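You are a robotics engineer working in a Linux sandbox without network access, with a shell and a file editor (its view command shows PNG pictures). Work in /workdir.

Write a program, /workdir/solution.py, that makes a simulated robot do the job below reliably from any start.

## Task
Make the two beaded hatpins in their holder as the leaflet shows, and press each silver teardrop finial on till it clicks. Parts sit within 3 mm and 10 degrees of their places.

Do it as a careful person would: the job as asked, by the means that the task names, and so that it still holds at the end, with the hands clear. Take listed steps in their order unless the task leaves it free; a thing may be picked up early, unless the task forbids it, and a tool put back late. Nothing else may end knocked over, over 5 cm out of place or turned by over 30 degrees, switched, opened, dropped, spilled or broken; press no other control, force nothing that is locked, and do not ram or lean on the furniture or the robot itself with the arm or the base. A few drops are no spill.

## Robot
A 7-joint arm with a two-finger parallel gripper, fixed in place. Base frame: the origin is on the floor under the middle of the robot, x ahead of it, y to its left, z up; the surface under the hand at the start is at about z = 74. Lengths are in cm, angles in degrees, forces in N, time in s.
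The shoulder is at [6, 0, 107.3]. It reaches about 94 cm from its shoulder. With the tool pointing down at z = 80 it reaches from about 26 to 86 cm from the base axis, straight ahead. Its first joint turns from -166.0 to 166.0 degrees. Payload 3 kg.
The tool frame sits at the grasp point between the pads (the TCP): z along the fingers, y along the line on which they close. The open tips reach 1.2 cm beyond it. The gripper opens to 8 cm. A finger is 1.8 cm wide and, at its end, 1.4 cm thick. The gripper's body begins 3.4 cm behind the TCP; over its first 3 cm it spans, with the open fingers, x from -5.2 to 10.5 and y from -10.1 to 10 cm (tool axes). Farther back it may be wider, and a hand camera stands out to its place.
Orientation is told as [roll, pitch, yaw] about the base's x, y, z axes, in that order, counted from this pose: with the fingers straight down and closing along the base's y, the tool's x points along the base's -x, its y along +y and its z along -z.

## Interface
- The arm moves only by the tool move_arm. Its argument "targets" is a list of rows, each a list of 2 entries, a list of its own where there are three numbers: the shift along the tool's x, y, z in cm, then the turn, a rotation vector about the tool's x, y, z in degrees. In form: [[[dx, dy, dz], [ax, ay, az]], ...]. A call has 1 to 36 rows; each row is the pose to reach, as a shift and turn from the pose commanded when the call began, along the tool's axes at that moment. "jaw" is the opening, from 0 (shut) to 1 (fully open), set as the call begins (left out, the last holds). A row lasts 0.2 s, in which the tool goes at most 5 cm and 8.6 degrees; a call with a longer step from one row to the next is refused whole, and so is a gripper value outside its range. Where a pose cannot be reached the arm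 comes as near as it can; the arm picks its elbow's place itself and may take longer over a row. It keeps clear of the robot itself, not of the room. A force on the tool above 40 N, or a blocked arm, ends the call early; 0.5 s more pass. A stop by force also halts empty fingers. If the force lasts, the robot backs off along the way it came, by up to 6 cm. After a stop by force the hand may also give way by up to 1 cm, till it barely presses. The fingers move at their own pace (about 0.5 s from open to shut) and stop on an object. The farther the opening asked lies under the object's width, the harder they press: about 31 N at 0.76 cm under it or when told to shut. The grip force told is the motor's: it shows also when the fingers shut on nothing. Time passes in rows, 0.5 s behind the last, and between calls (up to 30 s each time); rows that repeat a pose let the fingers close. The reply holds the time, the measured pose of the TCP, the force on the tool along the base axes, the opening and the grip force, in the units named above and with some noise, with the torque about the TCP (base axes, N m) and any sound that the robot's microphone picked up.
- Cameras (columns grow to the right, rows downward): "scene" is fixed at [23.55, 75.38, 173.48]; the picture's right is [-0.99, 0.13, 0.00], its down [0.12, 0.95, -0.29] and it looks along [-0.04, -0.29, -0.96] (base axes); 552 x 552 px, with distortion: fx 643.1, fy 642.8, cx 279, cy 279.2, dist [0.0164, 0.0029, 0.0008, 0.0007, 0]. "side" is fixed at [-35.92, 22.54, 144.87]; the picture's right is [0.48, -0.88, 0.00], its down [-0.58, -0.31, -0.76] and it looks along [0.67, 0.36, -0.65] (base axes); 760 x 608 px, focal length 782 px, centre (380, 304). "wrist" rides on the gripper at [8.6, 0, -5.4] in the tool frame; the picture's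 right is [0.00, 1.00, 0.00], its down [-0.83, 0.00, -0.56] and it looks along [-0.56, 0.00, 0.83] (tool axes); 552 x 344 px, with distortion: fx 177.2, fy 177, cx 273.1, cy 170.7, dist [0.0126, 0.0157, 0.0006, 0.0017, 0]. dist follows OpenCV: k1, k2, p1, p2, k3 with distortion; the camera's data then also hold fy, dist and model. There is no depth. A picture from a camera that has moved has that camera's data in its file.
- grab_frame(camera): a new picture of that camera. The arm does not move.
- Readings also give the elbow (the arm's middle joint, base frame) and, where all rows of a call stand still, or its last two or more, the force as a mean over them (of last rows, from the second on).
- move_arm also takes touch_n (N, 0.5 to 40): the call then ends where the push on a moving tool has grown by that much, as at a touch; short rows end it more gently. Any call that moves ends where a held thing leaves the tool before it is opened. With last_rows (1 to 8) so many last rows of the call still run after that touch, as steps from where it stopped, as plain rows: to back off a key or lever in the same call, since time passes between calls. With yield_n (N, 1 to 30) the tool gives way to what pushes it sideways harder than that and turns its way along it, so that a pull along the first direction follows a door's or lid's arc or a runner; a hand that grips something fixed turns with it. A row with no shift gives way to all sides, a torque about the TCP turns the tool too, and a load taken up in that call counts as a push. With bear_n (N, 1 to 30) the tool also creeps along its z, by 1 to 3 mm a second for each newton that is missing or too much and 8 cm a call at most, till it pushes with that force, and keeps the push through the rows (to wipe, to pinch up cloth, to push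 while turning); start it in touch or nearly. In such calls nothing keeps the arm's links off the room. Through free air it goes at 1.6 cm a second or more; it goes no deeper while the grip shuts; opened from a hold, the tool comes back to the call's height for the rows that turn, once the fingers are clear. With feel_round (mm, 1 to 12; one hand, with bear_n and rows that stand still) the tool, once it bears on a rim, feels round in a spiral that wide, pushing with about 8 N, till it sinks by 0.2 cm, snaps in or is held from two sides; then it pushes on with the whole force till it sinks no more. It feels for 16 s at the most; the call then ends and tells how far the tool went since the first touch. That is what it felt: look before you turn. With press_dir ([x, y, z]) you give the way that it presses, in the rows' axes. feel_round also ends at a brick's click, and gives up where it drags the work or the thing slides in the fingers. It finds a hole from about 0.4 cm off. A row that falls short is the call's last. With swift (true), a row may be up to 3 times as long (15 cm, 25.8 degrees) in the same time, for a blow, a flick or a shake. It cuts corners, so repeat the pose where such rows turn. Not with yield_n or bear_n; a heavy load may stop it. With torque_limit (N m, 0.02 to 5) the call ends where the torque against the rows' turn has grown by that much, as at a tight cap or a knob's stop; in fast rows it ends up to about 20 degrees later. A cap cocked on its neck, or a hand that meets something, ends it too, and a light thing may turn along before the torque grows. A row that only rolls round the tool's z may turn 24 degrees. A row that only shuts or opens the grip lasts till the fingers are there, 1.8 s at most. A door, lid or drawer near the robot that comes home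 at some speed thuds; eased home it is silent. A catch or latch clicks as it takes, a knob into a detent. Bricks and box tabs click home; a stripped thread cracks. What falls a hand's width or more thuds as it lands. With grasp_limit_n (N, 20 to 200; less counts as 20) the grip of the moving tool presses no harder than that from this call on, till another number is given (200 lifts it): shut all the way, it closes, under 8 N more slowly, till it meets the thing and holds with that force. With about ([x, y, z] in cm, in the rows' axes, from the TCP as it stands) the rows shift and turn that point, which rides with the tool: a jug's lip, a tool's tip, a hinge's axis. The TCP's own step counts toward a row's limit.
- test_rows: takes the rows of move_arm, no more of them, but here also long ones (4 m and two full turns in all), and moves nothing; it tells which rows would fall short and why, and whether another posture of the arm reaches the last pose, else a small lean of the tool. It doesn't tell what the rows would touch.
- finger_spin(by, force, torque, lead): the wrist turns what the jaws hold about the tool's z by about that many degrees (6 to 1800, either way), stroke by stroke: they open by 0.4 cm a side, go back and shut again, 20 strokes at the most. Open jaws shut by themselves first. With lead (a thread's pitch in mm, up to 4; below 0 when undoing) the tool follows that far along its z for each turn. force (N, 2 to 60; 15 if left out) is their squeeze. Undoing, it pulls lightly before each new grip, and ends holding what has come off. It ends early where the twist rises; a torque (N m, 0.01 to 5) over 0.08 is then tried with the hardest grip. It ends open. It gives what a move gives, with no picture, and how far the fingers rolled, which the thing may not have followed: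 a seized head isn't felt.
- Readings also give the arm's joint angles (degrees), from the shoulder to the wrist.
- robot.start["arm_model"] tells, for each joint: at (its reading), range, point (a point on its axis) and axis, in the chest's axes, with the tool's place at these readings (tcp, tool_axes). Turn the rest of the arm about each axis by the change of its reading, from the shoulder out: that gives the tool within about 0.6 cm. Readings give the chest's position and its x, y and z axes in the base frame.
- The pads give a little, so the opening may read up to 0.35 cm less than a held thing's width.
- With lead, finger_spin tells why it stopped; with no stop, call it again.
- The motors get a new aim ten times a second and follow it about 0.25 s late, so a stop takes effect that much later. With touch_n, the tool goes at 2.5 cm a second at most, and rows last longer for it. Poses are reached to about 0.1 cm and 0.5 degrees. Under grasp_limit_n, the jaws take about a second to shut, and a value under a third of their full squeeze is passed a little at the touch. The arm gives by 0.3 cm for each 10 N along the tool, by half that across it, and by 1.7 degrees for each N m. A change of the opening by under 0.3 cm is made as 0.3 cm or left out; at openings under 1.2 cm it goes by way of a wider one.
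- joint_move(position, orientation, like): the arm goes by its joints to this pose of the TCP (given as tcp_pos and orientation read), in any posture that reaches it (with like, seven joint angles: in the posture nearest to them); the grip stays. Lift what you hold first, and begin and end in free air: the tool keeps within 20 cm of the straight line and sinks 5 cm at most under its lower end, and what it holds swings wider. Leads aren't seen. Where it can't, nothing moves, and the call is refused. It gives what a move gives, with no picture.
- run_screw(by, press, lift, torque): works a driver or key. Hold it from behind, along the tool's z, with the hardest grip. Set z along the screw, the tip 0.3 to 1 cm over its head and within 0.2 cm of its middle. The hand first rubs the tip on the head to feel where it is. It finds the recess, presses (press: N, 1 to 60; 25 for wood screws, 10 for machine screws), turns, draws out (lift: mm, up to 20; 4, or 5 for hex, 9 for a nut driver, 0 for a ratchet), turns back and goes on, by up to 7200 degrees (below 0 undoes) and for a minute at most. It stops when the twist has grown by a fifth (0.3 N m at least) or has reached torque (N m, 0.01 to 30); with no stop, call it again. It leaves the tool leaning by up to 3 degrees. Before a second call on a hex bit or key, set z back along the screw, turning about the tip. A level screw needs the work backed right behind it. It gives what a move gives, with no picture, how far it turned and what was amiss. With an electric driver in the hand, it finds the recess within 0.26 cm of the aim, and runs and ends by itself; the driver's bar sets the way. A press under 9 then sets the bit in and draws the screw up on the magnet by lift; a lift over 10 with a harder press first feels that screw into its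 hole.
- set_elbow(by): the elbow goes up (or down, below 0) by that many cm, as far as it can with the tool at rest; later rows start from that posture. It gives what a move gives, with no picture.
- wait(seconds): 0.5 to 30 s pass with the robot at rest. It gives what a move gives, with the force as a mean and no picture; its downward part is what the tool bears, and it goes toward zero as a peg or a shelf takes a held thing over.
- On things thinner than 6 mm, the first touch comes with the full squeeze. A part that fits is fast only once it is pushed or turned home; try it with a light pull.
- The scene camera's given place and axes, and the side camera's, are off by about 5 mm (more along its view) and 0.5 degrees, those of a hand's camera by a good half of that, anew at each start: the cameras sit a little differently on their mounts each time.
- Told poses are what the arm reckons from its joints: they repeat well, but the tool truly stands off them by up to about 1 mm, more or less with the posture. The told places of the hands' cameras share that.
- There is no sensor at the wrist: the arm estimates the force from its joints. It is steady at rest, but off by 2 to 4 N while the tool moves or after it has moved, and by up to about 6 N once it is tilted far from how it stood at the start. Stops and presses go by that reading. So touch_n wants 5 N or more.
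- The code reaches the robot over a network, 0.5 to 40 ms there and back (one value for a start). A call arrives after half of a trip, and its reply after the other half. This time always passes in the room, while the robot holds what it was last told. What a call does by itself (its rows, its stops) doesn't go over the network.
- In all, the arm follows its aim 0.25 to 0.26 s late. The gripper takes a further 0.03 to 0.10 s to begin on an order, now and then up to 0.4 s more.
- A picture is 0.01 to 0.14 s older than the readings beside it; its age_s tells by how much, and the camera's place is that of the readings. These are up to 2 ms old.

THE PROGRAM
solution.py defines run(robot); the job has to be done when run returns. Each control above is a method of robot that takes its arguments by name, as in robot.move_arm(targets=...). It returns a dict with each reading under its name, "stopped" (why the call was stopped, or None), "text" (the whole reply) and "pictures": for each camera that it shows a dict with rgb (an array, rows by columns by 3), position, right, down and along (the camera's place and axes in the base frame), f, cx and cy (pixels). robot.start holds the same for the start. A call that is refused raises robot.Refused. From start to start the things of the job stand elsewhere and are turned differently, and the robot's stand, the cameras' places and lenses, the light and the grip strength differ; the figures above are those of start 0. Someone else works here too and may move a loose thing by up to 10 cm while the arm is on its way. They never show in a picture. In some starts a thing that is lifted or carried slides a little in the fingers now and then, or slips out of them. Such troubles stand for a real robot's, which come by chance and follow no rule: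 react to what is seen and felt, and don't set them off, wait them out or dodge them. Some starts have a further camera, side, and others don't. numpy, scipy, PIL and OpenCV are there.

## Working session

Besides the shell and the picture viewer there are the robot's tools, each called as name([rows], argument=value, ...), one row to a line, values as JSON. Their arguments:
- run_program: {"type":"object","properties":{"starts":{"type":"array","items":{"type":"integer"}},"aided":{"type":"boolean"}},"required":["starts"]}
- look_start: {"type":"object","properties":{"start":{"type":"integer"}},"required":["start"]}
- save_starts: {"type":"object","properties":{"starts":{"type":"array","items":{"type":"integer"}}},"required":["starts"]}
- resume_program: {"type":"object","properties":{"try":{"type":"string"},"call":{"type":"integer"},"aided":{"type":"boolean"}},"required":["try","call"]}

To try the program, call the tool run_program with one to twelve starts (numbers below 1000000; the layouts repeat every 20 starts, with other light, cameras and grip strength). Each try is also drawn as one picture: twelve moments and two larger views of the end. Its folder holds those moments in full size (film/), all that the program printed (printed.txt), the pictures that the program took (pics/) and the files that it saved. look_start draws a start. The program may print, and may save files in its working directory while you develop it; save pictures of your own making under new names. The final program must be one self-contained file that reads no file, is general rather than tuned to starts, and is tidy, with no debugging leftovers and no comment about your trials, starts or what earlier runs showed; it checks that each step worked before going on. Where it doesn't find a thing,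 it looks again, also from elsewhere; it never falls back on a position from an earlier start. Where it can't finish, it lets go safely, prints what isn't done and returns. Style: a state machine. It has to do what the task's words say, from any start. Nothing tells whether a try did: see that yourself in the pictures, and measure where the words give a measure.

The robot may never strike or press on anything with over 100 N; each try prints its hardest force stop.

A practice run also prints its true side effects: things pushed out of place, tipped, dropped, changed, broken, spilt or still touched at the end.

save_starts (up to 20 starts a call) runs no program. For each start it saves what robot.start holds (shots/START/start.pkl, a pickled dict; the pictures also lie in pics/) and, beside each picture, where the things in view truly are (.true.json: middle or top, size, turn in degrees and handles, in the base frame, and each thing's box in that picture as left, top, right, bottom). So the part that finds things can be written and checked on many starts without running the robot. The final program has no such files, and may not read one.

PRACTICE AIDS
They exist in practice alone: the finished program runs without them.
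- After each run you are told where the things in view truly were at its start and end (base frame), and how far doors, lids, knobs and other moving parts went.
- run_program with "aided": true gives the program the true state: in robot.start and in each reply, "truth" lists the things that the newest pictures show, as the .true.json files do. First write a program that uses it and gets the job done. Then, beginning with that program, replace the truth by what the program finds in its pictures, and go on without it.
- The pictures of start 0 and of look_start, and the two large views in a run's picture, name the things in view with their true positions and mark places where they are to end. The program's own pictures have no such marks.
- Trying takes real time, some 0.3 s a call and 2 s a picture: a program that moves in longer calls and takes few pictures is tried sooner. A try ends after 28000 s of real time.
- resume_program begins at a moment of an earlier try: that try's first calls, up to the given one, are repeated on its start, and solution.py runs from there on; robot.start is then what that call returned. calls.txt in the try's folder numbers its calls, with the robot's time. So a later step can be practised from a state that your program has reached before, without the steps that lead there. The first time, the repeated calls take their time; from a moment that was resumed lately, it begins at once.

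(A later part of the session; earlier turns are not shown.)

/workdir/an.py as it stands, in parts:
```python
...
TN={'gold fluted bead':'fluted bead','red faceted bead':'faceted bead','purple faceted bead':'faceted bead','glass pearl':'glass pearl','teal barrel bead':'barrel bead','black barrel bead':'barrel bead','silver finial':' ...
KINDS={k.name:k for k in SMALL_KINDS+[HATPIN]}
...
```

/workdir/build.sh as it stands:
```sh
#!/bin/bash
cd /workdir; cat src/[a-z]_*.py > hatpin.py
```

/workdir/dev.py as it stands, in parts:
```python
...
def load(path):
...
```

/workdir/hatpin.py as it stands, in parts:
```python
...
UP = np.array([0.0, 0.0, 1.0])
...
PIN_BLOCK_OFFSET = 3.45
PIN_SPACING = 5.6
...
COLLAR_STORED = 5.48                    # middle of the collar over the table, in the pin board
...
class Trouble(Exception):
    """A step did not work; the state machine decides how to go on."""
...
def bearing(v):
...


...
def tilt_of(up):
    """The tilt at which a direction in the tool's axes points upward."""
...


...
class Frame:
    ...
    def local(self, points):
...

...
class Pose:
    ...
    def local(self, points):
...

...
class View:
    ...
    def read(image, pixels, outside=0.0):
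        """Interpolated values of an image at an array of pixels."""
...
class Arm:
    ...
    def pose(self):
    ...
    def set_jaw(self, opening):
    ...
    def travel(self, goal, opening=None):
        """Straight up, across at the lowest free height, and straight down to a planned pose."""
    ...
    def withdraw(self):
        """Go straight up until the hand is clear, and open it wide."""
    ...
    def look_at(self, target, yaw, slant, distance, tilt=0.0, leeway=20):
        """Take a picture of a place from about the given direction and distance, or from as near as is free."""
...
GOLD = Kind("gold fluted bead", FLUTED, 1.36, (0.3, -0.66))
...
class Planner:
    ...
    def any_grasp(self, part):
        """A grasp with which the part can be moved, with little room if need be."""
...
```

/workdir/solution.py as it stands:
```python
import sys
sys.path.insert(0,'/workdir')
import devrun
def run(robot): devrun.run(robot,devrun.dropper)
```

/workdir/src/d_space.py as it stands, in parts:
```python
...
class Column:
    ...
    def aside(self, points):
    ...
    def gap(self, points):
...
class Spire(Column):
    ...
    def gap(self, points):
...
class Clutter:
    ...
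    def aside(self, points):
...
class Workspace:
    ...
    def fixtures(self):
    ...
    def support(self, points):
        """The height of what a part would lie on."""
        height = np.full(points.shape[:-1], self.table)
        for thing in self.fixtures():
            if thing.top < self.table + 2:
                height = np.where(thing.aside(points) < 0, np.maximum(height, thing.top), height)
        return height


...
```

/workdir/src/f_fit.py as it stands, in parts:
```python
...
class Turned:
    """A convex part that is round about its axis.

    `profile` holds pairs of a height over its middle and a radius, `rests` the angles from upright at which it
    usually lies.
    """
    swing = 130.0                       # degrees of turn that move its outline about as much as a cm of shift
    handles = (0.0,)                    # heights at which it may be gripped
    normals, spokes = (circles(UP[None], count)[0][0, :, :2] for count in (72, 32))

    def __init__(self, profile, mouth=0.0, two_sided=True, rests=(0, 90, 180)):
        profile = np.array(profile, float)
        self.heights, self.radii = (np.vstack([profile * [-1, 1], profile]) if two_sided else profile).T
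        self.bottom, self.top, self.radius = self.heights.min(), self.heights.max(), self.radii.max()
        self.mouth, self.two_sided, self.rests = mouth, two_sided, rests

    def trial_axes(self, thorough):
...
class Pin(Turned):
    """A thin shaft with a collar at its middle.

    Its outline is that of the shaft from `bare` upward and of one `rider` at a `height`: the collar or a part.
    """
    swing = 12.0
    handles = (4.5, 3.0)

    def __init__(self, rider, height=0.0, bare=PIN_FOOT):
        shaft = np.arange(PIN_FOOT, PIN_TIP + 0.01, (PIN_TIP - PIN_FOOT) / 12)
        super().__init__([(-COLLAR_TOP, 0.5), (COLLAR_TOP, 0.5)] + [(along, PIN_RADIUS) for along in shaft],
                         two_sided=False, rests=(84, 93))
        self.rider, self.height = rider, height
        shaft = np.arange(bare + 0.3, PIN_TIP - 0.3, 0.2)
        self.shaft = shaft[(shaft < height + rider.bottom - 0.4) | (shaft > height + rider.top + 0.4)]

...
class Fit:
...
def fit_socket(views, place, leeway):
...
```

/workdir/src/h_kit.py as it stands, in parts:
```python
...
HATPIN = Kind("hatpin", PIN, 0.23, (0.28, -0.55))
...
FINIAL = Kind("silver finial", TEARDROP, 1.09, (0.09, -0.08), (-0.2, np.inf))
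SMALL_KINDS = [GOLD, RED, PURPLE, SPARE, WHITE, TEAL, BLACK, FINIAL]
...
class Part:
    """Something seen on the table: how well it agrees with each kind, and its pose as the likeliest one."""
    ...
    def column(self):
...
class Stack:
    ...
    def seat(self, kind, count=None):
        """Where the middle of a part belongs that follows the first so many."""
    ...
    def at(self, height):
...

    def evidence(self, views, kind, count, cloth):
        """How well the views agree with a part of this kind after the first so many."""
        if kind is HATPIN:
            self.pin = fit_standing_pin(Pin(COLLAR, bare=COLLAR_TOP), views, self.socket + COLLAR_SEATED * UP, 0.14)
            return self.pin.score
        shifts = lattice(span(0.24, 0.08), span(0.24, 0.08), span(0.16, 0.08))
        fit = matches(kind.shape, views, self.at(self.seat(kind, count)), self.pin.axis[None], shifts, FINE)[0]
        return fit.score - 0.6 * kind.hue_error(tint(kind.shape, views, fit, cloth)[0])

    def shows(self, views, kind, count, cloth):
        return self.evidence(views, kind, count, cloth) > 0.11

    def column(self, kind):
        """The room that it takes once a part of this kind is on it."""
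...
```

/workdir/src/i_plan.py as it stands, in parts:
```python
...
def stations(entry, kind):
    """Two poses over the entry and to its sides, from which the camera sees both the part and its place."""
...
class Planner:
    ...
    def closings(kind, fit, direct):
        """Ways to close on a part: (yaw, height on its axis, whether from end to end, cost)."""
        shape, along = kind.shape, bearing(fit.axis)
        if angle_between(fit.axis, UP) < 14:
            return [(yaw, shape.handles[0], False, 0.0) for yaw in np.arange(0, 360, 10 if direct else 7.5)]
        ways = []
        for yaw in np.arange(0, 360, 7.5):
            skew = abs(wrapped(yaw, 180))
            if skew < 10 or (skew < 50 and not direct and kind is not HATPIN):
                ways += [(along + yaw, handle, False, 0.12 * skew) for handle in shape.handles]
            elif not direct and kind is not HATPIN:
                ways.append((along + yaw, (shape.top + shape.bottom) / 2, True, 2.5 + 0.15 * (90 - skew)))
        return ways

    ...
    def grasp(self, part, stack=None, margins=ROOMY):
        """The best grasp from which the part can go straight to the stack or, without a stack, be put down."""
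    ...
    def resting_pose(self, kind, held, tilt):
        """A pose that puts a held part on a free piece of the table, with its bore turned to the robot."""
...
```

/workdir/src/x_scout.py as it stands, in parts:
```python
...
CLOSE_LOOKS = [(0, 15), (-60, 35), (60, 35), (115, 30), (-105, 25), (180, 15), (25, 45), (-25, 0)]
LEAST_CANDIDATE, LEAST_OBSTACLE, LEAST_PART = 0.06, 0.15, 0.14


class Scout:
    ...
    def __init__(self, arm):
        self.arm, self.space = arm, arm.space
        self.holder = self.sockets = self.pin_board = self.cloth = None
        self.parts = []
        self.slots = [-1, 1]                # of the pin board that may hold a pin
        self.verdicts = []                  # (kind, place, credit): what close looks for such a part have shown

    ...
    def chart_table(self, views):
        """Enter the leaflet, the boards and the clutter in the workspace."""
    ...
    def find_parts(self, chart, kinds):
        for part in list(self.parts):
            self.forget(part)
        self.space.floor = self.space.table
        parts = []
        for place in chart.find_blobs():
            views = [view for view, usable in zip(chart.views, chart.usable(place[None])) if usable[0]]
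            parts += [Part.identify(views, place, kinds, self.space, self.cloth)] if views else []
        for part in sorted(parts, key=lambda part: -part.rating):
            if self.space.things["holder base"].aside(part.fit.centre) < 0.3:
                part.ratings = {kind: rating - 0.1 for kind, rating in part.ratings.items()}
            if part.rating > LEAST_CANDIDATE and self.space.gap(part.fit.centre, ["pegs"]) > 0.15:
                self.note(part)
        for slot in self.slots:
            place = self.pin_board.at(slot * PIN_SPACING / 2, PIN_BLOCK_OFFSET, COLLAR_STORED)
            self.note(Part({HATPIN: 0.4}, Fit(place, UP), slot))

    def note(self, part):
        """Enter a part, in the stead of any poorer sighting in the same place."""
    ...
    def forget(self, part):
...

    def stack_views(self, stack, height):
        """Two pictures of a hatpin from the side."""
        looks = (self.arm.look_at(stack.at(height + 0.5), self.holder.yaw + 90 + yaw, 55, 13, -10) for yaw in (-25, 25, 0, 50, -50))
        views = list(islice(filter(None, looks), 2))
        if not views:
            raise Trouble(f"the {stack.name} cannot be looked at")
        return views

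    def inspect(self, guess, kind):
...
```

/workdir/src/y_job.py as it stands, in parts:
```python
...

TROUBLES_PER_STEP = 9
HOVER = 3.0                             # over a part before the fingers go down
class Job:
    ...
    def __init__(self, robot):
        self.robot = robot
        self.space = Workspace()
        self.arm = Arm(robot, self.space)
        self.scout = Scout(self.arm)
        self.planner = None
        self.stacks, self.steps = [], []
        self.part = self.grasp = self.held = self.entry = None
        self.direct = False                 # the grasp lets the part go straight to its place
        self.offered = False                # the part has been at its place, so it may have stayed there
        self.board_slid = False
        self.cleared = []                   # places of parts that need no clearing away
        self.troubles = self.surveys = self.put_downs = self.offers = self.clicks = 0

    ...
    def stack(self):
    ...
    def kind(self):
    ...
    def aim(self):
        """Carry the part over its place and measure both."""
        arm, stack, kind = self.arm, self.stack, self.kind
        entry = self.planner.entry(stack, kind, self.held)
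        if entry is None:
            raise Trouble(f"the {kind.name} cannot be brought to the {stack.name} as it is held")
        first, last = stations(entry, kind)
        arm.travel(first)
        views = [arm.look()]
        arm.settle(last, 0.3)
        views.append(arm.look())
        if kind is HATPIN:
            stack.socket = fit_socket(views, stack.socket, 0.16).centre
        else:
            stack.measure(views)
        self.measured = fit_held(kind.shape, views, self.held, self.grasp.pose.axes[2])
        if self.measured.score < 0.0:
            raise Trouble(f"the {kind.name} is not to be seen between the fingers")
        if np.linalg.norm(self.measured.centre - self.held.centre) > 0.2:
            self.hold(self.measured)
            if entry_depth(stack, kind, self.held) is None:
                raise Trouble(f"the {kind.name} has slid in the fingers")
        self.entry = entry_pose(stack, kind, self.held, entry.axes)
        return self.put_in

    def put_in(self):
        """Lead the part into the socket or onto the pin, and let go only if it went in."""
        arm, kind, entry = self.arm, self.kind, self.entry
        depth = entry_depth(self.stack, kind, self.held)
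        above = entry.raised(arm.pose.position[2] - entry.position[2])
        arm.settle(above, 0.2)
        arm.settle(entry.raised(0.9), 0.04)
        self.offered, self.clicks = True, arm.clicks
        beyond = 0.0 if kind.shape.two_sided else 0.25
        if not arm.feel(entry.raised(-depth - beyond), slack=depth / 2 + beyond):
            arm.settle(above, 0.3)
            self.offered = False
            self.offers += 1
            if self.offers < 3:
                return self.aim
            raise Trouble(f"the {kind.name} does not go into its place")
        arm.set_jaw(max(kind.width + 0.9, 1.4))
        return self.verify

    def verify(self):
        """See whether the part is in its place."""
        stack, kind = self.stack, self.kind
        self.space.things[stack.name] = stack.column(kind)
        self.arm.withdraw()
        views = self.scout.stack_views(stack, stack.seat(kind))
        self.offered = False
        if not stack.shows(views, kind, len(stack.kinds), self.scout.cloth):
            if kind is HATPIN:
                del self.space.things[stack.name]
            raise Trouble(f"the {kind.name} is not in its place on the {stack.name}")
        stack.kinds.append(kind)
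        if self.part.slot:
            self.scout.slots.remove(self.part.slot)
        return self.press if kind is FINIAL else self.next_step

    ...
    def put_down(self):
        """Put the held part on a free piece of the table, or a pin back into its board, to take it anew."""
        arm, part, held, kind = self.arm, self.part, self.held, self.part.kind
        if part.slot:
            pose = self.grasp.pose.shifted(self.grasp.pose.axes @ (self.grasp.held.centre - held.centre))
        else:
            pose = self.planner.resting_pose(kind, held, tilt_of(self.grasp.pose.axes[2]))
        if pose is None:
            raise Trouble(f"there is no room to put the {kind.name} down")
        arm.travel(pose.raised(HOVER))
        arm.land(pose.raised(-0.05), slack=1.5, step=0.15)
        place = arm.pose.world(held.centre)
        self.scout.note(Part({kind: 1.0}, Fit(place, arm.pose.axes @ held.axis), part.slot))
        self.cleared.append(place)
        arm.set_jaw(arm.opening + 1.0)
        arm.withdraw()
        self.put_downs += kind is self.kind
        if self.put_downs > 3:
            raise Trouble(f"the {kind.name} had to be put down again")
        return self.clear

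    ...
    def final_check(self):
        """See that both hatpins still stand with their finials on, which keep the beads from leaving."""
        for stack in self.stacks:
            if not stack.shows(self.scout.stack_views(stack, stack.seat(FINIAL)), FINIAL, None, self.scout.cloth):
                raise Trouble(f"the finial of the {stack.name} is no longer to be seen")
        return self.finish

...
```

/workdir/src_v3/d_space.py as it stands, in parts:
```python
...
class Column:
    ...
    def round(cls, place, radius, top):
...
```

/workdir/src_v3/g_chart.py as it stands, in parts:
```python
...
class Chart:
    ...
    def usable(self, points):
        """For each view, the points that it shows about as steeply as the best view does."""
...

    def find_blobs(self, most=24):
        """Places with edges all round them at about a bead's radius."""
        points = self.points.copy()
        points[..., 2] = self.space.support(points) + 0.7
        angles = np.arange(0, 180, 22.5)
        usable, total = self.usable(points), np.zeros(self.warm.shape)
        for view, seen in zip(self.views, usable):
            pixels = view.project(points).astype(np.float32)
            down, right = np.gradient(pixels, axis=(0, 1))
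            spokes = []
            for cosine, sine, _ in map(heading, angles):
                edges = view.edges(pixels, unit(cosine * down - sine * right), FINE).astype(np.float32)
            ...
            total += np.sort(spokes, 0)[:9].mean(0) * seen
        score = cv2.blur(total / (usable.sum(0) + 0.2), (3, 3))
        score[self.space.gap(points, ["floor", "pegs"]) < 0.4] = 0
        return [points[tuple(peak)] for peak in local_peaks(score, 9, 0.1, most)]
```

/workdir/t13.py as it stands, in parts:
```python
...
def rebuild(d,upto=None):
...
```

```bash
cd /workdir; rm -rf src_v4; cp -r src src_v4; python3 - <<'E'
import re
def sub(f,a,b,n=1):
    s=open('src/'+f).read(); assert s.count(a)>=1,(f,a); assert n!=1 or s.count(a)==1,(f,a,s.count(a)); open('src/'+f,'w').write(s.replace(a,b))
# supports
sub('d_space.py','''        """The height of what a part would lie on."""
        height = np.full(points.shape[:-1], self.table)
        for thing in self.fixtures():
            if thing.top < self.table + 2:
                height = np.where(thing.aside(points) < 0, np.maximum(height, thing.top), height)
        return height
''','''        """The height of what a part near each point would lie on."""
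        height = np.full(points.shape[:-1], self.table)
        for thing in self.fixtures():
            under = (thing.aside(points) < 0) & (thing.top < points[..., 2] + 1.2)
            height = np.where(under, np.maximum(height, thing.top), height)
        return height
''')
sub('g_chart.py','''    def find_blobs(self, most=24):
        """Places with edges all round them at about a bead's radius."""
        points = self.points.copy()
        points[..., 2] = self.space.support(points) + 0.7
        angles''','''    def find_places(self, holes):
        """Where parts may lie: on the table, on the boards, or on the two blocks beside their `holes`."""
        points = self.points.copy()
        points[..., 2] = self.space.support(points) + 0.7
        places = self.find_blobs(points, self.space.gap(points, ["floor", "pegs"]) > 0.4, 24)
        for block in self.space.things["holder"], self.space.things["pin block"]:
            points = self.points + (block.top + 0.7 - self.points[0, 0, 2]) * UP
            beside = np.linalg.norm((points[..., None, :] - holes)[..., :2], axis=-1).min(-1) > 1.2
            places += self.find_blobs(points, beside & (block.aside(points) < 0), 3)
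        return places

    def find_blobs(self, points, allowed, most):
        """Those of the allowed points that have edges all round them at about a bead's radius."""
        window = tuple(slice(max(cells.min() - 8, 0), cells.max() + 9) for cells in np.nonzero(allowed))
        points, allowed = points[window], allowed[window]
        angles''')
sub('g_chart.py','''np.zeros(self.warm.shape)
        for view, seen''','''np.zeros(allowed.shape)
        for view, seen''')
sub('g_chart.py','''        score = cv2.blur(total / (usable.sum(0) + 0.2), (3, 3))
        score[self.space.gap(points, ["floor", "pegs"]) < 0.4] = 0
''','''        score = cv2.blur(total / (usable.sum(0) + 0.2), (3, 3)) * allowed
''')
sub('x_scout.py','''        parts = []
        for place in chart.find_blobs():
''','''        slots = {slot: self.pin_board.at(slot * PIN_SPACING / 2, PIN_BLOCK_OFFSET, COLLAR_STORED) for slot in (-1, 1)}
        parts = []
        for place in chart.find_places(np.vstack([self.sockets, *slots.values()])):
''')
sub('x_scout.py','''            place = self.pin_board.at(slot * PIN_SPACING / 2, PIN_BLOCK_OFFSET, COLLAR_STORED)
            self.note(Part({HATPIN: 0.4}, Fit(place, UP), slot))
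''','''            self.note(Part({HATPIN: 0.4}, Fit(slots[slot], UP), slot))
''')
sub('x_scout.py','''    def stack_views(self, stack, height):
        """Two pictures of a hatpin from the side."""
        looks = (self.arm.look_at(stack.at(height + 0.5), self.holder.yaw + 90 + yaw, 55, 13, -10) for yaw in (-25, 25, 0, 50, -50))
        views = list(islice(filter(None, looks), 2))
        if not views:
            raise Trouble(f"the {stack.name} cannot be looked at")
        return views
''','''    def sees_on(self, stack, kind):
        """Whether a part of this kind is uppermost on a hatpin; it is looked at from more sides while in doubt."""
        target, views, evidence = stack.at(stack.seat(kind) + 0.5), [], None
        for view in filter(None, (self.arm.look_at(target, self.holder.yaw + 90 + yaw, 55, 13, -10) for yaw in SIDE_LOOKS)):
            views.append(view)
            evidence = stack.evidence(views, kind, self.cloth)
            if len(views) > 1 and abs(evidence - LEAST_EVIDENCE) > 0.06:
                break
        if evidence is None:
            raise Trouble(f"the {stack.name} cannot be looked at")
        return evidence > LEAST_EVIDENCE
''')
sub('x_scout.py','''LEAST_CANDIDATE, LEAST_OBSTACLE, LEAST_PART = 0.06, 0.15, 0.14
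''','''# Looks at a hatpin: yaw from straight on.
SIDE_LOOKS = (-25, 25, 0, 50, -50)
LEAST_CANDIDATE, LEAST_OBSTACLE, LEAST_PART, LEAST_EVIDENCE = 0.06, 0.15, 0.14, 0.11
''')
sub('h_kit.py','''    def evidence(self, views, kind, count, cloth):
        """How well the views agree with a part of this kind after the first so many."""
''','''    def locate(self, views):
        """Correct the place of the empty socket, if the views show it clearly."""
        fit = fit_socket(views, self.socket, 0.16)
        if fit.score > 0.25:
            self.socket = fit.centre

    def evidence(self, views, kind, cloth):
        """How well the views agree with a part of this kind on top of the others."""
''')
sub('h_kit.py','self.at(self.seat(kind, count)), self.pin.axis[None]','self.at(self.seat(kind)), self.pin.axis[None]')
sub('h_kit.py','''    def shows(self, views, kind, count, cloth):
        return self.evidence(views, kind, count, cloth) > 0.11

''','')
sub('y_job.py','stack.socket = fit_socket(views, stack.socket, 0.16).centre','stack.locate(views)')
sub('y_job.py','''        views = self.scout.stack_views(stack, stack.seat(kind))
        self.offered = False
        if not stack.shows(views, kind, len(stack.kinds), self.scout.cloth):
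''','''        arrived = self.scout.sees_on(stack, kind)
        self.offered = False
        if not arrived:
''')
sub('y_job.py','if not stack.shows(self.scout.stack_views(stack, stack.seat(FINIAL)), FINIAL, None, self.scout.cloth):','if not self.scout.sees_on(stack, FINIAL):')
sub('y_job.py','''        first, last = stations(entry, kind)
        arm.travel(first)
''','''        self.offered, self.clicks = True, arm.clicks
        first, last = stations(entry, kind)
        arm.travel(first)
''')
sub('y_job.py','''        self.offered, self.clicks = True, arm.clicks
        beyond''','''        beyond''')
sub('y_job.py','''            self.offered = False
            self.offers += 1
''','''            self.offers += 1
''')
sub('y_job.py','''        arm.set_jaw(arm.opening + 1.0)
        arm.withdraw()
        self.put_downs''','''        self.offered = False
        arm.set_jaw(arm.opening + 1.0)
        arm.withdraw()
        self.put_downs''')
sub('y_job.py','# the part has been at its place, so it may have stayed there','# the part has been carried toward its place, so it may have ended there')
sub('y_job.py','self.planner.resting_pose(kind, held, tilt_of(self.grasp.pose.axes[2]))','self.planner.resting_pose(kind, held, min(tilt_of(self.grasp.pose.axes[2]), 40))')
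sub('y_job.py','TROUBLES_PER_STEP = 9','TROUBLES_PER_STEP = 12')
# more places to hold a lying pin
sub('f_fit.py','''    handles = (0.0,)                    # heights at which it may be gripped
''','''    handles = makeshifts = (0.0,)       # heights at which it is gripped to be put in, and to be moved only
''')
sub('f_fit.py','''    handles = (4.5, 3.0)
''','''    handles, makeshifts = (4.5, 3.0), (4.5, 3.0, 1.6, -1.6, -3.4, 5.4)
''')
sub('i_plan.py','''for handle in shape.handles]''','''
                         for handle in (shape.handles if direct else shape.makeshifts)]''')
sub('i_plan.py','0.12 * skew) \n','0.12 * skew)\n')
E
./build.sh; cat > t20.py <<'E'
from t13 import *
import time
# parts found in the survey of an event, against the truth
def survey(d,i,j):
    V=[dev.view(d,p,space=j.space) for p in d['pics'] if p['tag']==i]; t=time.process_time()
    ch=j.scout.chart_table(V); j.scout.find_parts(ch,SMALL_KINDS); return time.process_time()-t
def stacks(d,j,upto):
    for i,e in enumerate(d['extra']['ev'][:upto]):
        if e['state']=='verify' and 'trouble' not in e:
            s=j.stacks[e['stack'][0]=='r']; j.space.things[s.name]=s.column(KINDS[e['kind']]); s.kinds.append(KINDS[e['kind']]); s.pin=Fit(**e['pins'][e['stack'][0]=='r'])
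if __name__=='__main__':
  for path in sum((sorted(glob.glob('runs/'+a)) for a in sys.argv[1:]),[]):
    d=dev.load(path); E=d['extra']['ev']; S=[i for i,e in enumerate(E) if e['state']=='survey' and 'trouble' not in e]
    for i in sorted({S[0],S[-1]}):
        j=rebuild(d); stacks(d,j,i); t=survey(d,i,j)
        T={tuple(t['centre']):t['name'] for p in d['pics'] if p['tag']==i for t in p['truth'] or [] if t['name'] in TN.values() and t['centre'][2]>77 and t['name']!='hatpin' and min(np.hypot(*(np.array(t['centre'])-s.socket)[:2]) for s in j.stacks)>.6}
        print(path,i,round(t,1),[(p.kind.name,round(float(p.rating),2),p.fit.centre) for p in j.scout.parts if p.fit.centre[2]>77 and not p.slot],T)
E
python3 t20.py '016_*' '014_start1*' | cut -c1-300
```

```text
runs/016_start21 2 5.8 [('silver finial', 0.13, array([54.58, 60.7 , 78.13])), ('gold fluted bead', 0.07, array([48.17, 57.68, 78.25]))] {}
runs/016_start21 115 6.0 [] {}
runs/016_start22 2 6.7 [('gold fluted bead', 0.07, array([38.1 , 69.72, 78.29]))] {}
runs/016_start22 53 6.6 [('gold fluted bead', 0.13, array([14.61, 63.  , 80.04])), ('gold fluted bead', 0.09, array([44.95, 68.9 , 78.04]))] {}
runs/016_start23 2 6.6 [] {}
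runs/016_start23 82 7.5 [('gold fluted bead', 0.64, array([19.13, 68.31, 80.03]))] {(19.1, 68.3, 80.0): 'fluted bead'}
runs/016_start25 2 5.6 [('silver finial', 0.15, array([57.68, 14.1 , 78.16]))] {}
runs/016_start25 78 6.7 [('gold fluted bead', 0.66, array([48.27, 34.24, 80.03]))] {(48.3, 34.3, 80.0): 'fluted bead'}
runs/016_start26 2 5.9 [] {}
runs/016_start26 65 5.0 [] {}
runs/016_start27 2 6.2 [('gold fluted bead', 0.07, array([51.46, 67.89, 78.26]))] {}
runs/016_start27 63 6.4 [] {}
runs/016_start28 2 6.6 [('gold fluted bead', 0.06, array([44.59, 70.1 , 78.42]))] {}
runs/016_start28 63 6.0 [('gold fluted bead', 0.09, array([24.99, 63.82, 80.05]))] {}
runs/016_start32 2 7.4 [] {}
runs/016_start32 158 8.5 [('glass pearl', 0.27, array([20.27, 64.68, 80.38]))] {(20.2, 64.7, 80.4): 'glass pearl'}
runs/014_start10 2 7.1 [] {}
runs/014_start10 61 7.3 [('gold fluted bead', 0.17, array([37.09, 60.4 , 78.05]))] {}
runs/014_start11 6 7.3 [] {}
runs/014_start14 2 6.8 [] {}
runs/014_start15 2 6.0 [] {}
runs/014_start16 2 5.7 [] {}
runs/014_start16 54 5.5 [] {}
runs/014_start17 2 5.4 [] {}
runs/014_start18 2 5.3 [] {}
runs/014_start19 2 5.6 [] {}
```

```bash
cd /workdir; python3 - <<'E'
def sub(f,a,b):
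    s=open('src/'+f).read(); assert s.count(a)==1,(f,a,s.count(a)); open('src/'+f,'w').write(s.replace(a,b))
sub('x_scout.py','''            if self.space.things["holder base"].aside(part.fit.centre) < 0.3:
''','''            if min(self.space.things[name].aside(part.fit.centre) for name in ("holder base", "pin block")) < 0.3:
''')
E
./build.sh; cat > t21.py <<'E'
from t20 import *
def desc(g): return None if g is None else f"y{bearing(-g.pose.axes[:,0]):.0f} t{tilt_of(g.pose.axes[2]):.0f} held {g.held.centre} open {g.opening:.1f}"
if __name__=='__main__':
  for run,i in (('016_start23',82),('016_start25',78)):
    d=dev.load('runs/'+run); j=rebuild(d); stacks(d,j,i); survey(d,i,j); H=j.scout.holder
    p=[p for p in j.scout.parts if p.fit.centre[2]>79 and not p.slot][0]; print(run,H.local(p.fit.centre),[s.kinds[-1].name for s in j.stacks])
    t=time.process_time(); print(desc(j.planner.grasp(p,j.stacks[1])),desc(j.planner.any_grasp(p)),time.process_time()-t)
    j.scout.forget(p)
    if run.endswith('23'):
      for b in (-1.6,-0.8,0,0.8,1.6):
        row=''
        for a in np.arange(-5.6,0.1,0.8):
            q=Part({GOLD:1.},Fit(H.at(a,b,5.6+.45),UP))
            if j.space.gap(q.fit.centre)<0.15: row+='  #  '; continue
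            g=j.planner.any_grasp(q); row+=f"{tilt_of(g.pose.axes[2]):4.0f} " if g else '  .  '
        print(b,row)
  d=dev.load('runs/016_start27'); j=rebuild(d,15); print(desc(j.planner.any_grasp(j.part)))
E
python3 t21.py
```

```text
016_start23 [-0.34 -0.2   6.05] ['red faceted bead', 'teal barrel bead']
None y150 t0 held [0.   0.   0.85] open 4.9 11.159957161
-1.6    5    5   .    .     5    5    5   45 
-0.8    5   .    #    #    .     5    5    0 
0    5   #    #    #    #     5    0    0 
0.8    5   .    #    #    .     5    5    0 
1.6    5    5   .    .     5    5    5    0 
016_start25 [ 0.4  -0.13  6.05] ['red faceted bead', 'teal barrel bead']
None y-15 t0 held [0.   0.   0.85] open 4.9 11.392921440999999
y97 t0 held [-5.94  0.    0.78] open 1.5
```

```bash
cd /workdir; cp solution.py solution_drop.py; cp solution_dev.py solution.py; cat solution.py
```

```text
import sys
sys.path.insert(0,'/workdir')
import devrun
def run(robot): devrun.run(robot)
```

run_program(starts=[45,46,47,48,56,41,42,43,52,53], aided=true)

```text
start 45: the program ran to its end; ended at 870 s after 548 calls; force stops 0; side effects: none; picture: runs/017_start45/film.png
truly, at the start (base frame, cm): hatpin middle [52.0, 18.7, 80.8], turned 58.0 degrees; fluted bead middle [21.6, 50.4, 74.4], turned 104.0 degrees; faceted bead middle [49.7, 44.5, 75.0], turned -134.0 degrees; glass pearl middle [36.1, 48.0, 75.5], turned 112.0 degrees; barrel bead middle [36.3, 35.6, 74.8], turned 70.0 degrees; hatpin middle [56.8, 15.8, 80.8], turned 58.0 degrees; barrel bead middle [30.0, 34.2, 74.8], turned 95.0 degrees; fluted bead middle [38.3, 19.0, 74.4], turned 0.0 degrees; faceted bead middle [41.6, 55.9, 75.0], turned 144.0 degrees; glass pearl middle [18.0, 35.7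, 74.7], turned 21.0 degrees; teardrop finial middle [61.5, 10.4, 74.6], turned 157.0 degrees; teardrop finial middle [54.5, 20.1, 75.4], turned 169.0 degrees; pin board middle [52.7, 14.3, 75.8], turned -32.0 degrees; hatpin holder middle [48.1, 34.6, 76.8], turned -45.0 degrees
truly, at the end (base frame, cm): hatpin middle [45.5, 37.2, 81.4], turned 90.0 degrees; fluted bead middle [45.6, 37.2, 80.9], turned 11.0 degrees; faceted bead middle [45.6, 37.2, 82.4], turned -119.0 degrees; glass pearl middle [50.6, 32.1, 85.7], turned 97.0 degrees; barrel bead middle [45.5, 37.2, 85.6], turned 66.0 degrees; hatpin middle [50.6, 32.1, 81.4], turned 49.0 degrees; barrel bead middle [50.6, 32.1, 81.3], turned 104.0 degrees; fluted bead middle [50.6, 32.1, 82.5], turned 14.0 degrees; faceted bead middle [50.6, 32.1, 84.0], turned 161.0 degrees; glass pearl middle [45.6, 37.2, 84.1], turned 18.0 degrees; teardrop finial middle [45.5, 37.2, 87.4], turned -160.0 degrees; teardrop finial middle [50.6, 32.1, 87.4], turned 145.0 degrees; hatpin holder middle [48.1, 34.6, 76.8], turned -45.0 degrees; pin board middle [52.6, 14.4, 75.8], turned -31.0 degrees; hatpin leaflet middle [69.6, 43.4, 87.3], turned -44.0 degrees; bead board middle [32.9, 47.7, 74.6], turned -45.0 degrees
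Both hatpins are made, and both finials have clicked.
cpu 56 pics 121

start 46: the program ran to its end; ended at 817 s after 517 calls; force stops 0; side effects: none; picture: runs/017_start46/film.png
truly, at the start (base frame, cm): hatpin middle [42.9, 63.5, 80.8], turned 89.0 degrees; fluted bead middle [19.9, 67.3, 74.4], turned -14.0 degrees; faceted bead middle [12.7, 42.6, 75.0], turned -160.0 degrees; glass pearl middle [46.4, 41.9, 74.7], turned -124.0 degrees; barrel bead middle [-0.5, 53.4, 74.8], turned 64.0 degrees; hatpin middle [48.5, 63.4, 80.8], turned 89.0 degrees; barrel bead middle [28.2, 48.9, 74.8], turned 67.0 degrees; fluted bead middle [35.3, 66.7, 74.4], turned -168.0 degrees; faceted bead middle [6.2, 45.3, 75.0], turned 74.0 degrees; glass pearl middle [29.8, 42.2, 74.7], turned 143.0 degrees; teardrop finial middle [33.8, 44.3, 74.6], turned 35.0 degrees; teardrop finial middle [61.1, 48.4, 74.6], turned -52.0 degrees; spare green bead middle [4.5, 56.5, 75.8], turned 90.0 degrees; bead board middle [9.5, 57.0, 74.6], turned 0.0 degrees; acorn nut middle [-3.7, 50.2, 75.7], turned 90.0 degrees; hatpin holder middle [29.5, 58.5, 76.8], turned 0.0 degrees
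truly, at the end (base frame, cm): hatpin middle [25.9, 58.5, 81.4], turned 119.0 degrees; fluted bead middle [25.8, 58.5, 80.9], turned -16.0 degrees; faceted bead middle [25.9, 58.5, 82.4], turned -151.0 degrees; glass pearl middle [33.0, 58.5, 85.7], turned -82.0 degrees; barrel bead middle [25.8, 58.5, 85.6], turned 155.0 degrees; hatpin middle [33.1, 58.5, 81.4], turned 156.0 degrees; barrel bead middle [33.1, 58.4, 81.3], turned 80.0 degrees; fluted bead middle [33.1, 58.5, 82.5], turned -178.0 degrees; faceted bead middle [33.1, 58.5, 84.0], turned 74.0 degrees; glass pearl middle [25.9, 58.5, 84.1], turned 169.0 degrees; teardrop finial middle [25.9, 58.5, 87.4], turned -80.0 degrees; teardrop finial middle [33.1, 58.5, 87.4], turned -69.0 degrees; hatpin holder middle [29.5, 58.5, 76.8], turned 0.0 degrees; pin board middle [45.6, 60.1, 75.8], turned 0.0 degrees; hatpin leaflet middle [32.2, 80.5, 87.3], turned 0.0 degrees; bead board middle [9.5, 57.0, 74.6], turned 0.0 degrees
Both hatpins are made, and both finials have clicked.
cpu 50 pics 119

start 47: the program ran to its end; ended at 1004 s after 619 calls; force stops 0; side effects: none; picture: runs/017_start47/film.png
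truly, at the start (base frame, cm): hatpin middle [44.7, 68.5, 80.8], turned 82.0 degrees; fluted bead middle [12.4, 78.1, 74.4], turned 28.0 degrees; faceted bead middle [26.0, 76.7, 75.0], turned -11.0 degrees; glass pearl middle [30.5, 57.3, 74.7], turned 54.0 degrees; barrel bead middle [22.0, 78.1, 74.8], turned 32.0 degrees; hatpin middle [50.2, 67.7, 80.8], turned 82.0 degrees; barrel bead middle [17.2, 78.6, 74.8], turned -160.0 degrees; fluted bead middle [-0.7, 72.3, 74.4], turned -32.0 degrees; faceted bead middle [2.0, 78.6, 75.0], turned 146.0 degrees; glass pearl middle [34.1, 51.6, 74.7], turned -156.0 degrees; teardrop finial middle [49.4, 76.9, 74.6], turned -6.0 degrees; teardrop finial middle [48.1, 73.3, 74.6], turned 101.0 degrees
truly, at the end (base frame, cm): hatpin middle [25.9, 68.5, 81.4], turned 120.0 degrees; fluted bead middle [25.9, 68.5, 80.9], turned 18.0 degrees; faceted bead middle [25.9, 68.5, 82.4], turned 9.0 degrees; glass pearl middle [26.0, 68.4, 84.1], turned 73.0 degrees; barrel bead middle [26.0, 68.5, 85.6], turned 42.0 degrees; hatpin middle [33.1, 68.5, 81.4], turned 140.0 degrees; barrel bead middle [33.1, 68.5, 81.3], turned -150.0 degrees; fluted bead middle [33.1, 68.4, 82.5], turned 74.0 degrees; faceted bead middle [33.1, 68.5, 84.0], turned -175.0 degrees; glass pearl middle [33.1, 68.5, 85.7], turned -125.0 degrees; teardrop finial middle [33.1, 68.5, 87.4], turned -59.0 degrees; teardrop finial middle [25.9, 68.5, 87.4], turned 175.0 degrees; hatpin holder middle [29.5, 68.5, 76.8], turned 0.0 degrees; pin board middle [46.3, 61.0, 75.8], turned -9.0 degrees; hatpin leaflet middle [30.8, 91.4, 87.3], turned -1.0 degrees; bead board middle [9.5, 67.0, 74.6], turned 0.0 degrees
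Both hatpins are made, and both finials have clicked.
cpu 75 pics 137

start 48: the program ran to its end; ended at 939 s after 579 calls; force stops 0; side effects: none; picture: runs/017_start48/film.png
truly, at the start (base frame, cm): hatpin middle [44.8, 69.1, 80.8], turned 72.0 degrees; fluted bead middle [0.5, 56.3, 75.2], turned -74.0 degrees; faceted bead middle [-2.7, 80.1, 75.0], turned -66.0 degrees; glass pearl middle [16.0, 44.4, 74.7], turned 154.0 degrees; barrel bead middle [10.4, 73.1, 74.8], turned 73.0 degrees; hatpin middle [50.2, 67.4, 80.8], turned 72.0 degrees; barrel bead middle [21.8, 70.3, 74.8], turned 124.0 degrees; fluted bead middle [-5.1, 66.0, 74.4], turned 117.0 degrees; faceted bead middle [2.5, 50.5, 75.0], turned 65.0 degrees; glass pearl middle [17.2, 49.8, 74.7], turned 167.0 degrees; teardrop finial middle [16.0, 74.0, 74.6], turned 82.0 degrees; teardrop finial middle [22.6, 44.4, 74.6], turned 49.0 degrees; acorn nut middle [-8.7, 49.0, 75.7], turned 90.0 degrees; acorn nut middle [-12.3, 52.1, 75.7], turned 90.0 degrees; acorn nut middle [-8.7, 55.2, 75.7], turned 90.0 degrees; acorn nut middle [-12.3, 58.3, 75.7], turned 90.0 degrees
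truly, at the end (base frame, cm): hatpin middle [20.9, 63.5, 81.4], turned 91.0 degrees; fluted bead middle [28.1, 63.5, 82.5], turned -29.0 degrees; faceted bead middle [20.9, 63.4, 82.4], turned 133.0 degrees; glass pearl middle [28.1, 63.5, 85.7], turned 157.0 degrees; barrel bead middle [20.8, 63.5, 85.6], turned 78.0 degrees; hatpin middle [28.1, 63.5, 81.4], turned 126.0 degrees; barrel bead middle [28.1, 63.5, 81.3], turned 132.0 degrees; fluted bead middle [20.8, 63.4, 80.9], turned 19.0 degrees; faceted bead middle [28.1, 63.5, 84.0], turned 63.0 degrees; glass pearl middle [20.9, 63.4, 84.1], turned 177.0 degrees; teardrop finial middle [20.9, 63.5, 87.4], turned 87.0 degrees; teardrop finial middle [28.1, 63.5, 87.4], turned -69.0 degrees; hatpin holder middle [24.5, 63.5, 76.8], turned 0.0 degrees; pin board middle [46.5, 65.0, 75.8], turned -17.0 degrees; hatpin leaflet middle [24.8, 86.7, 87.3], turned 1.0 degrees; bead board middle [4.5, 62.0, 74.6], turned 0.0 degrees
Both hatpins are made, and both finials have clicked.
cpu 80 pics 133

start 56: the program ran to its end; ended at 969 s after 612 calls; force stops 0; side effects: none; picture: runs/017_start56/film.png
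truly, at the start (base frame, cm): hatpin middle [33.2, 70.3, 80.8], turned 103.0 degrees; fluted bead middle [19.4, 60.6, 74.4], turned -92.0 degrees; faceted bead middle [21.6, 50.1, 75.0], turned 139.0 degrees; glass pearl middle [17.6, 76.5, 74.7], turned -33.0 degrees; barrel bead middle [17.6, 55.0, 74.8], turned -179.0 degrees; hatpin middle [38.7, 71.5, 80.8], turned 103.0 degrees; barrel bead middle [23.4, 56.3, 74.8], turned -35.0 degrees; fluted bead middle [8.4, 50.2, 74.4], turned -2.0 degrees; faceted bead middle [-3.6, 70.8, 75.8], turned 10.0 degrees; glass pearl middle [5.9, 55.2, 74.7], turned -82.0 degrees; teardrop finial middle [32.3, 78.9, 74.6], turned -101.0 degrees; teardrop finial middle [17.2, 51.7, 74.6], turned 96.0 degrees; acorn nut middle [-13.7, 54.0, 75.7], turned 90.0 degrees; spare green bead middle [-6.9, 66.1, 75.8], turned 95.0 degrees; acorn nut middle [-13.7, 60.2, 75.7], turned 90.0 degrees; bead board middle [-2.0, 67.0, 74.6], turned 5.0 degrees
truly, at the end (base frame, cm): hatpin middle [15.9, 68.5, 81.4], turned 126.0 degrees; fluted bead middle [15.9, 68.4, 80.9], turned -92.0 degrees; faceted bead middle [15.9, 68.4, 82.4], turned 159.0 degrees; glass pearl middle [15.9, 68.5, 84.1], turned -53.0 degrees; barrel bead middle [15.9, 68.5, 85.6], turned -167.0 degrees; hatpin middle [23.1, 68.5, 81.4], turned 157.0 degrees; barrel bead middle [23.1, 68.4, 81.3], turned -15.0 degrees; fluted bead middle [23.1, 68.5, 82.5], turned -5.0 degrees; faceted bead middle [23.1, 68.4, 84.0], turned 41.0 degrees; glass pearl middle [23.1, 68.5, 85.7], turned -13.0 degrees; teardrop finial middle [23.1, 68.5, 87.4], turned 154.0 degrees; teardrop finial middle [15.9, 68.5, 87.4], turned -80.0 degrees; hatpin holder middle [19.5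, 68.5, 76.8], turned 0.0 degrees; pin board middle [36.7, 67.6, 75.8], turned 13.0 degrees; hatpin leaflet middle [19.5, 91.1, 87.3], turned 0.0 degrees; bead board middle [-2.0, 67.0, 74.6], turned 5.0 degrees
Trouble: the glass pearl has gone from its place.
Trouble: no silver finial is to be seen.
Both hatpins are made, and both finials have clicked.
cpu 81 pics 143

start 41: the program ran to its end; ended at 1201 s after 715 calls; force stops 0; side effects: none; picture: runs/017_start41/film.png
truly, at the start (base frame, cm): hatpin middle [47.3, 57.5, 80.8], turned 99.0 degrees; fluted bead middle [28.6, 41.5, 74.4], turned -2.0 degrees; faceted bead middle [3.2, 70.8, 75.0], turned 65.0 degrees; glass pearl middle [23.8, 37.0, 74.7], turned -114.0 degrees; barrel bead middle [24.8, 62.1, 74.8], turned -67.0 degrees; hatpin middle [52.9, 58.5, 80.8], turned 99.0 degrees; barrel bead middle [36.0, 35.8, 74.8], turned 141.0 degrees; fluted bead middle [15.8, 37.3, 74.4], turned -177.0 degrees; faceted bead middle [41.7, 41.0, 75.0], turned -37.0 degrees; glass pearl middle [30.7, 61.8, 74.7], turned -136.0 degrees; teardrop finial middle [52.6, 48.0, 75.4], turned -173.0 degrees; teardrop finial middle [41.0, 59.5, 74.6], turned 14.0 degrees; hatpin holder middle [29.5, 53.5, 76.8], turned 0.0 degrees; pin board middle [50.8, 54.6, 75.8], turned 9.0 degrees
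truly, at the end (base frame, cm): hatpin middle [25.9, 53.5, 81.4], turned 127.0 degrees; fluted bead middle [25.9, 53.4, 80.9], turned 24.0 degrees; faceted bead middle [25.9, 53.4, 82.4], turned 145.0 degrees; glass pearl middle [33.1, 53.5, 85.7], turned -92.0 degrees; barrel bead middle [25.9, 53.5, 85.6], turned -47.0 degrees; hatpin middle [33.1, 53.5, 81.4], turned 104.0 degrees; barrel bead middle [33.1, 53.6, 81.3], turned -170.0 degrees; fluted bead middle [33.1, 53.5, 82.5], turned -179.0 degrees; faceted bead middle [33.1, 53.5, 84.0], turned -5.0 degrees; glass pearl middle [25.9, 53.5, 84.1], turned -106.0 degrees; teardrop finial middle [33.1, 53.5, 87.4], turned -95.0 degrees; teardrop finial middle [25.9, 53.5, 87.4], turned 133.0 degrees; hatpin holder middle [29.5, 53.5, 76.8], turned 0.0 degrees; pin board middle [50.7, 54.6, 75.8], turned 9.0 degrees; hatpin leaflet middle [29.6, 75.9, 87.3], turned 0.0 degrees; bead board middle [9.5, 52.0, 74.6], turned 0.0 degrees
Trouble: the fingers met something beside the silver finial.
Trouble: no silver finial is to be seen.
Trouble: no silver finial is to be seen.
Both hatpins are made, and both finials have clicked.
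cpu 107 pics 171

start 42: the program ran to its end; ended at 896 s after 565 calls; force stops 0; side effects: none; picture: runs/017_start42/film.png
truly, at the start (base frame, cm): hatpin middle [38.9, 69.7, 80.8], turned 90.0 degrees; fluted bead middle [-8.5, 46.3, 74.4], turned 8.0 degrees; faceted bead middle [19.7, 48.5, 75.0], turned -118.0 degrees; glass pearl middle [-1.3, 66.9, 75.5], turned -6.0 degrees; barrel bead middle [6.9, 74.3, 74.8], turned -56.0 degrees; hatpin middle [44.5, 69.7, 80.8], turned 90.0 degrees; barrel bead middle [10.8, 57.0, 74.8], turned -90.0 degrees; fluted bead middle [15.8, 72.2, 74.4], turned -14.0 degrees; faceted bead middle [18.2, 54.5, 75.0], turned 29.0 degrees; glass pearl middle [5.0, 68.3, 75.5], turned -86.0 degrees; teardrop finial middle [27.9, 43.6, 74.6], turned -6.0 degrees; teardrop finial middle [37.8, 53.0, 74.6], turned 31.0 degrees; acorn nut middle [-13.7, 49.0, 75.7], turned 90.0 degrees; acorn nut middle [-13.7, 55.2, 75.7], turned 90.0 degrees; acorn nut middle [-17.3, 52.1, 75.7], turned 90.0 degrees; spare green bead middle [-5.5, 61.5, 75.8], turned 90.0 degrees
truly, at the end (base frame, cm): hatpin middle [15.9, 63.5, 81.4], turned 129.0 degrees; fluted bead middle [23.1, 63.5, 82.5], turned -20.0 degrees; faceted bead middle [15.9, 63.5, 82.4], turned -95.0 degrees; glass pearl middle [15.9, 63.5, 84.1], turned -95.0 degrees; barrel bead middle [15.9, 63.5, 85.6], turned -57.0 degrees; hatpin middle [23.1, 63.5, 81.4], turned 145.0 degrees; barrel bead middle [23.1, 63.5, 81.3], turned -93.0 degrees; fluted bead middle [15.9, 63.5, 80.9], turned -22.0 degrees; faceted bead middle [23.1, 63.5, 84.0], turned 43.0 degrees; glass pearl middle [23.1, 63.5, 85.7], turned -95.0 degrees; teardrop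 finial middle [15.9, 63.5, 87.4], turned -87.0 degrees; teardrop finial middle [23.1, 63.5, 87.4], turned -68.0 degrees; hatpin holder middle [19.5, 63.5, 76.8], turned 0.0 degrees; pin board middle [41.8, 66.3, 75.8], turned 0.0 degrees; hatpin leaflet middle [14.4, 86.9, 87.3], turned 0.0 degrees; bead board middle [-0.5, 62.0, 74.6], turned 0.0 degrees
Both hatpins are made, and both finials have clicked.
cpu 59 pics 124

start 43: the program ran to its end; ended at 1379 s after 899 calls; force stops 0; side effects: none; picture: runs/017_start43/film.png
truly, at the start (base frame, cm): hatpin middle [37.7, 64.2, 80.8], turned 86.0 degrees; fluted bead middle [13.4, 59.2, 74.4], turned 151.0 degrees; faceted bead middle [17.9, 59.9, 75.0], turned 25.0 degrees; glass pearl middle [27.9, 76.3, 74.7], turned 76.0 degrees; barrel bead middle [-8.2, 71.7, 74.8], turned 92.0 degrees; hatpin middle [43.3, 63.8, 80.8], turned 86.0 degrees; barrel bead middle [18.7, 55.2, 74.8], turned -22.0 degrees; fluted bead middle [-1.6, 61.7, 75.2], turned -51.0 degrees; faceted bead middle [4.9, 71.2, 75.0], turned -47.0 degrees; glass pearl middle [20.5, 51.6, 74.7], turned -157.0 degrees; teardrop finial middle [40.2, 72.0, 74.6], turned 5.0 degrees; teardrop finial middle [33.8, 71.9, 74.6], turned 74.0 degrees; pin board middle [40.4, 60.6, 75.8], turned -4.0 degrees
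truly, at the end (base frame, cm): hatpin middle [15.9, 68.5, 81.4], turned 128.0 degrees; fluted bead middle [15.9, 68.5, 80.9], turned 161.0 degrees; faceted bead middle [16.0, 68.5, 82.4], turned 36.0 degrees; glass pearl middle [23.2, 68.5, 85.7], turned 83.0 degrees; barrel bead middle [16.0, 68.5, 85.6], turned 22.0 degrees; hatpin middle [23.1, 68.5, 81.4], turned 106.0 degrees; barrel bead middle [23.1, 68.5, 81.3], turned -4.0 degrees; fluted bead middle [23.1, 68.5, 82.5], turned -111.0 degrees; faceted bead middle [23.2, 68.5, 84.0], turned -55.0 degrees; glass pearl middle [16.0, 68.5, 84.1], turned -133.0 degrees; teardrop finial middle [23.1, 68.4, 87.4], turned -47.0 degrees; teardrop finial middle [15.9, 68.5, 87.4], turned -129.0 degrees; hatpin holder middle [19.5, 68.5, 76.8], turned 0.0 degrees; pin board middle [40.3, 60.6, 75.8], turned -4.0 degrees; hatpin leaflet middle [25.3, 91.8, 87.3], turned 0.0 degrees; bead board middle [0.1, 56.8, 74.6], turned -2.0 degrees
Trouble: the finial of the right hatpin did not click.
Trouble: the finial of the right hatpin did not click.
Trouble: the finial of the right hatpin did not click.
Trouble: the finial of the right hatpin did not click.
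Trouble: the finial of the right hatpin did not click.
Trouble: the finial of the right hatpin did not click.
Trouble: the finial of the right hatpin did not click.
Trouble: the finial of the right hatpin did not click.
Trouble: the finial of the right hatpin did not click.
Trouble: the finial of the right hatpin did not click.
Trouble: the finial of the right hatpin did not click.
Trouble: the finial of the right hatpin did not click.
Not done: silver finial of the right hatpin
cpu 68 pics 141

start 52: the program ran to its end; ended at 908 s after 573 calls; force stops 0; side effects: none; picture: runs/017_start52/film.png
truly, at the start (base frame, cm): hatpin middle [39.3, 62.3, 80.8], turned 97.0 degrees; fluted bead middle [7.0, 70.1, 75.2], turned 124.0 degrees; faceted bead middle [-1.0, 74.8, 75.0], turned -96.0 degrees; glass pearl middle [14.0, 44.0, 74.7], turned 66.0 degrees; barrel bead middle [19.7, 42.9, 74.8], turned 79.0 degrees; hatpin middle [44.9, 63.0, 80.8], turned 97.0 degrees; barrel bead middle [13.9, 53.8, 74.8], turned -105.0 degrees; fluted bead middle [-4.1, 48.9, 74.4], turned 62.0 degrees; faceted bead middle [18.5, 46.5, 75.0], turned 92.0 degrees; glass pearl middle [28.2, 54.7, 74.7], turned 179.0 degrees; teardrop finial middle [30.6, 69.7, 74.6], turned -38.0 degrees; teardrop finial middle [17.6, 51.7, 74.6], turned -176.0 degrees; acorn nut middle [-8.7, 49.0, 75.7], turned 90.0 degrees; acorn nut middle [-8.7, 55.2, 75.7], turned 90.0 degrees; acorn nut middle [-12.3, 52.1, 75.7], turned 90.0 degrees; acorn nut middle [-12.3, 58.3, 75.7], turned 90.0 degrees
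truly, at the end (base frame, cm): hatpin middle [20.9, 63.5, 81.4], turned 128.0 degrees; fluted bead middle [20.9, 63.5, 80.9], turned 127.0 degrees; faceted bead middle [20.8, 63.5, 82.4], turned -113.0 degrees; glass pearl middle [28.1, 63.5, 85.7], turned 75.0 degrees; barrel bead middle [20.9, 63.4, 85.6], turned 99.0 degrees; hatpin middle [28.1, 63.5, 81.4], turned 98.0 degrees; barrel bead middle [28.1, 63.5, 81.3], turned -93.0 degrees; fluted bead middle [28.1, 63.4, 82.5], turned -2.0 degrees; faceted bead middle [28.0, 63.5, 84.0], turned 114.0 degrees; glass pearl middle [20.9, 63.5, 84.1], turned 175.0 degrees; teardrop finial middle [28.1, 63.5, 87.4], turned -19.0 degrees; teardrop finial middle [20.9, 63.5, 87.4], turned -74.0 degrees; hatpin holder middle [24.5, 63.5, 76.8], turned 0.0 degrees; pin board middle [42.6, 59.2, 75.8], turned 7.0 degrees; hatpin leaflet middle [33.7, 83.1, 87.3], turned -3.0 degrees; bead board middle [4.5, 62.0, 74.6], turned 0.0 degrees
Trouble: the teal barrel bead has gone from its place.
Both hatpins are made, and both finials have clicked.
cpu 63 pics 126

start 53: the program ran to its end; ended at 850 s after 545 calls; force stops 0; side effects: none; picture: runs/017_start53/film.png
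truly, at the start (base frame, cm): hatpin middle [39.1, 50.6, 80.8], turned 107.0 degrees; fluted bead middle [26.7, 49.3, 74.4], turned 14.0 degrees; faceted bead middle [37.2, 63.2, 75.0], turned -50.0 degrees; glass pearl middle [2.1, 49.7, 75.5], turned 64.0 degrees; barrel bead middle [15.9, 65.8, 74.8], turned 164.0 degrees; hatpin middle [44.5, 52.3, 80.8], turned 107.0 degrees; barrel bead middle [17.1, 37.9, 74.8], turned -58.0 degrees; fluted bead middle [15.3, 51.2, 74.4], turned 173.0 degrees; faceted bead middle [-0.6, 68.9, 75.0], turned 56.0 degrees; glass pearl middle [18.6, 46.1, 74.7], turned -60.0 degrees; teardrop finial middle [30.0, 40.8, 74.6], turned 113.0 degrees; teardrop finial middle [51.6, 69.4, 74.6], turned -119.0 degrees; acorn nut middle [-12.3, 47.1, 75.7], turned 90.0 degrees; acorn nut middle [-8.7, 44.0, 75.7], turned 90.0 degrees; acorn nut middle [-8.7, 50.2, 75.7], turned 90.0 degrees; acorn nut middle [-12.3, 53.3, 75.7], turned 90.0 degrees
truly, at the end (base frame, cm): hatpin middle [20.9, 58.5, 81.4], turned 132.0 degrees; fluted bead middle [28.0, 58.4, 82.5], turned 36.0 degrees; faceted bead middle [20.9, 58.5, 82.4], turned -28.0 degrees; glass pearl middle [20.9, 58.5, 84.1], turned -35.0 degrees; barrel bead middle [20.8, 58.5, 85.6], turned 175.0 degrees; hatpin middle [28.1, 58.5, 81.4], turned 122.0 degrees; barrel bead middle [28.0, 58.4, 81.3], turned -54.0 degrees; fluted bead middle [20.8, 58.5, 80.9], turned 175.0 degrees; faceted bead middle [28.1, 58.5, 84.0], turned 68.0 degrees; glass pearl middle [28.1, 58.5, 85.7], turned -39.0 degrees; teardrop finial middle [28.1, 58.5, 87.4], turned -69.0 degrees; teardrop finial middle [20.9, 58.5, 87.4], turned -80.0 degrees; hatpin holder middle [24.5, 58.5, 76.8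], turned 0.0 degrees; pin board middle [42.9, 48.2, 75.8], turned 17.0 degrees; hatpin leaflet middle [20.1, 82.2, 87.3], turned 0.0 degrees; bead board middle [4.5, 57.0, 74.6], turned 0.0 degrees
Both hatpins are made, and both finials have clicked.
cpu 49 pics 117
```

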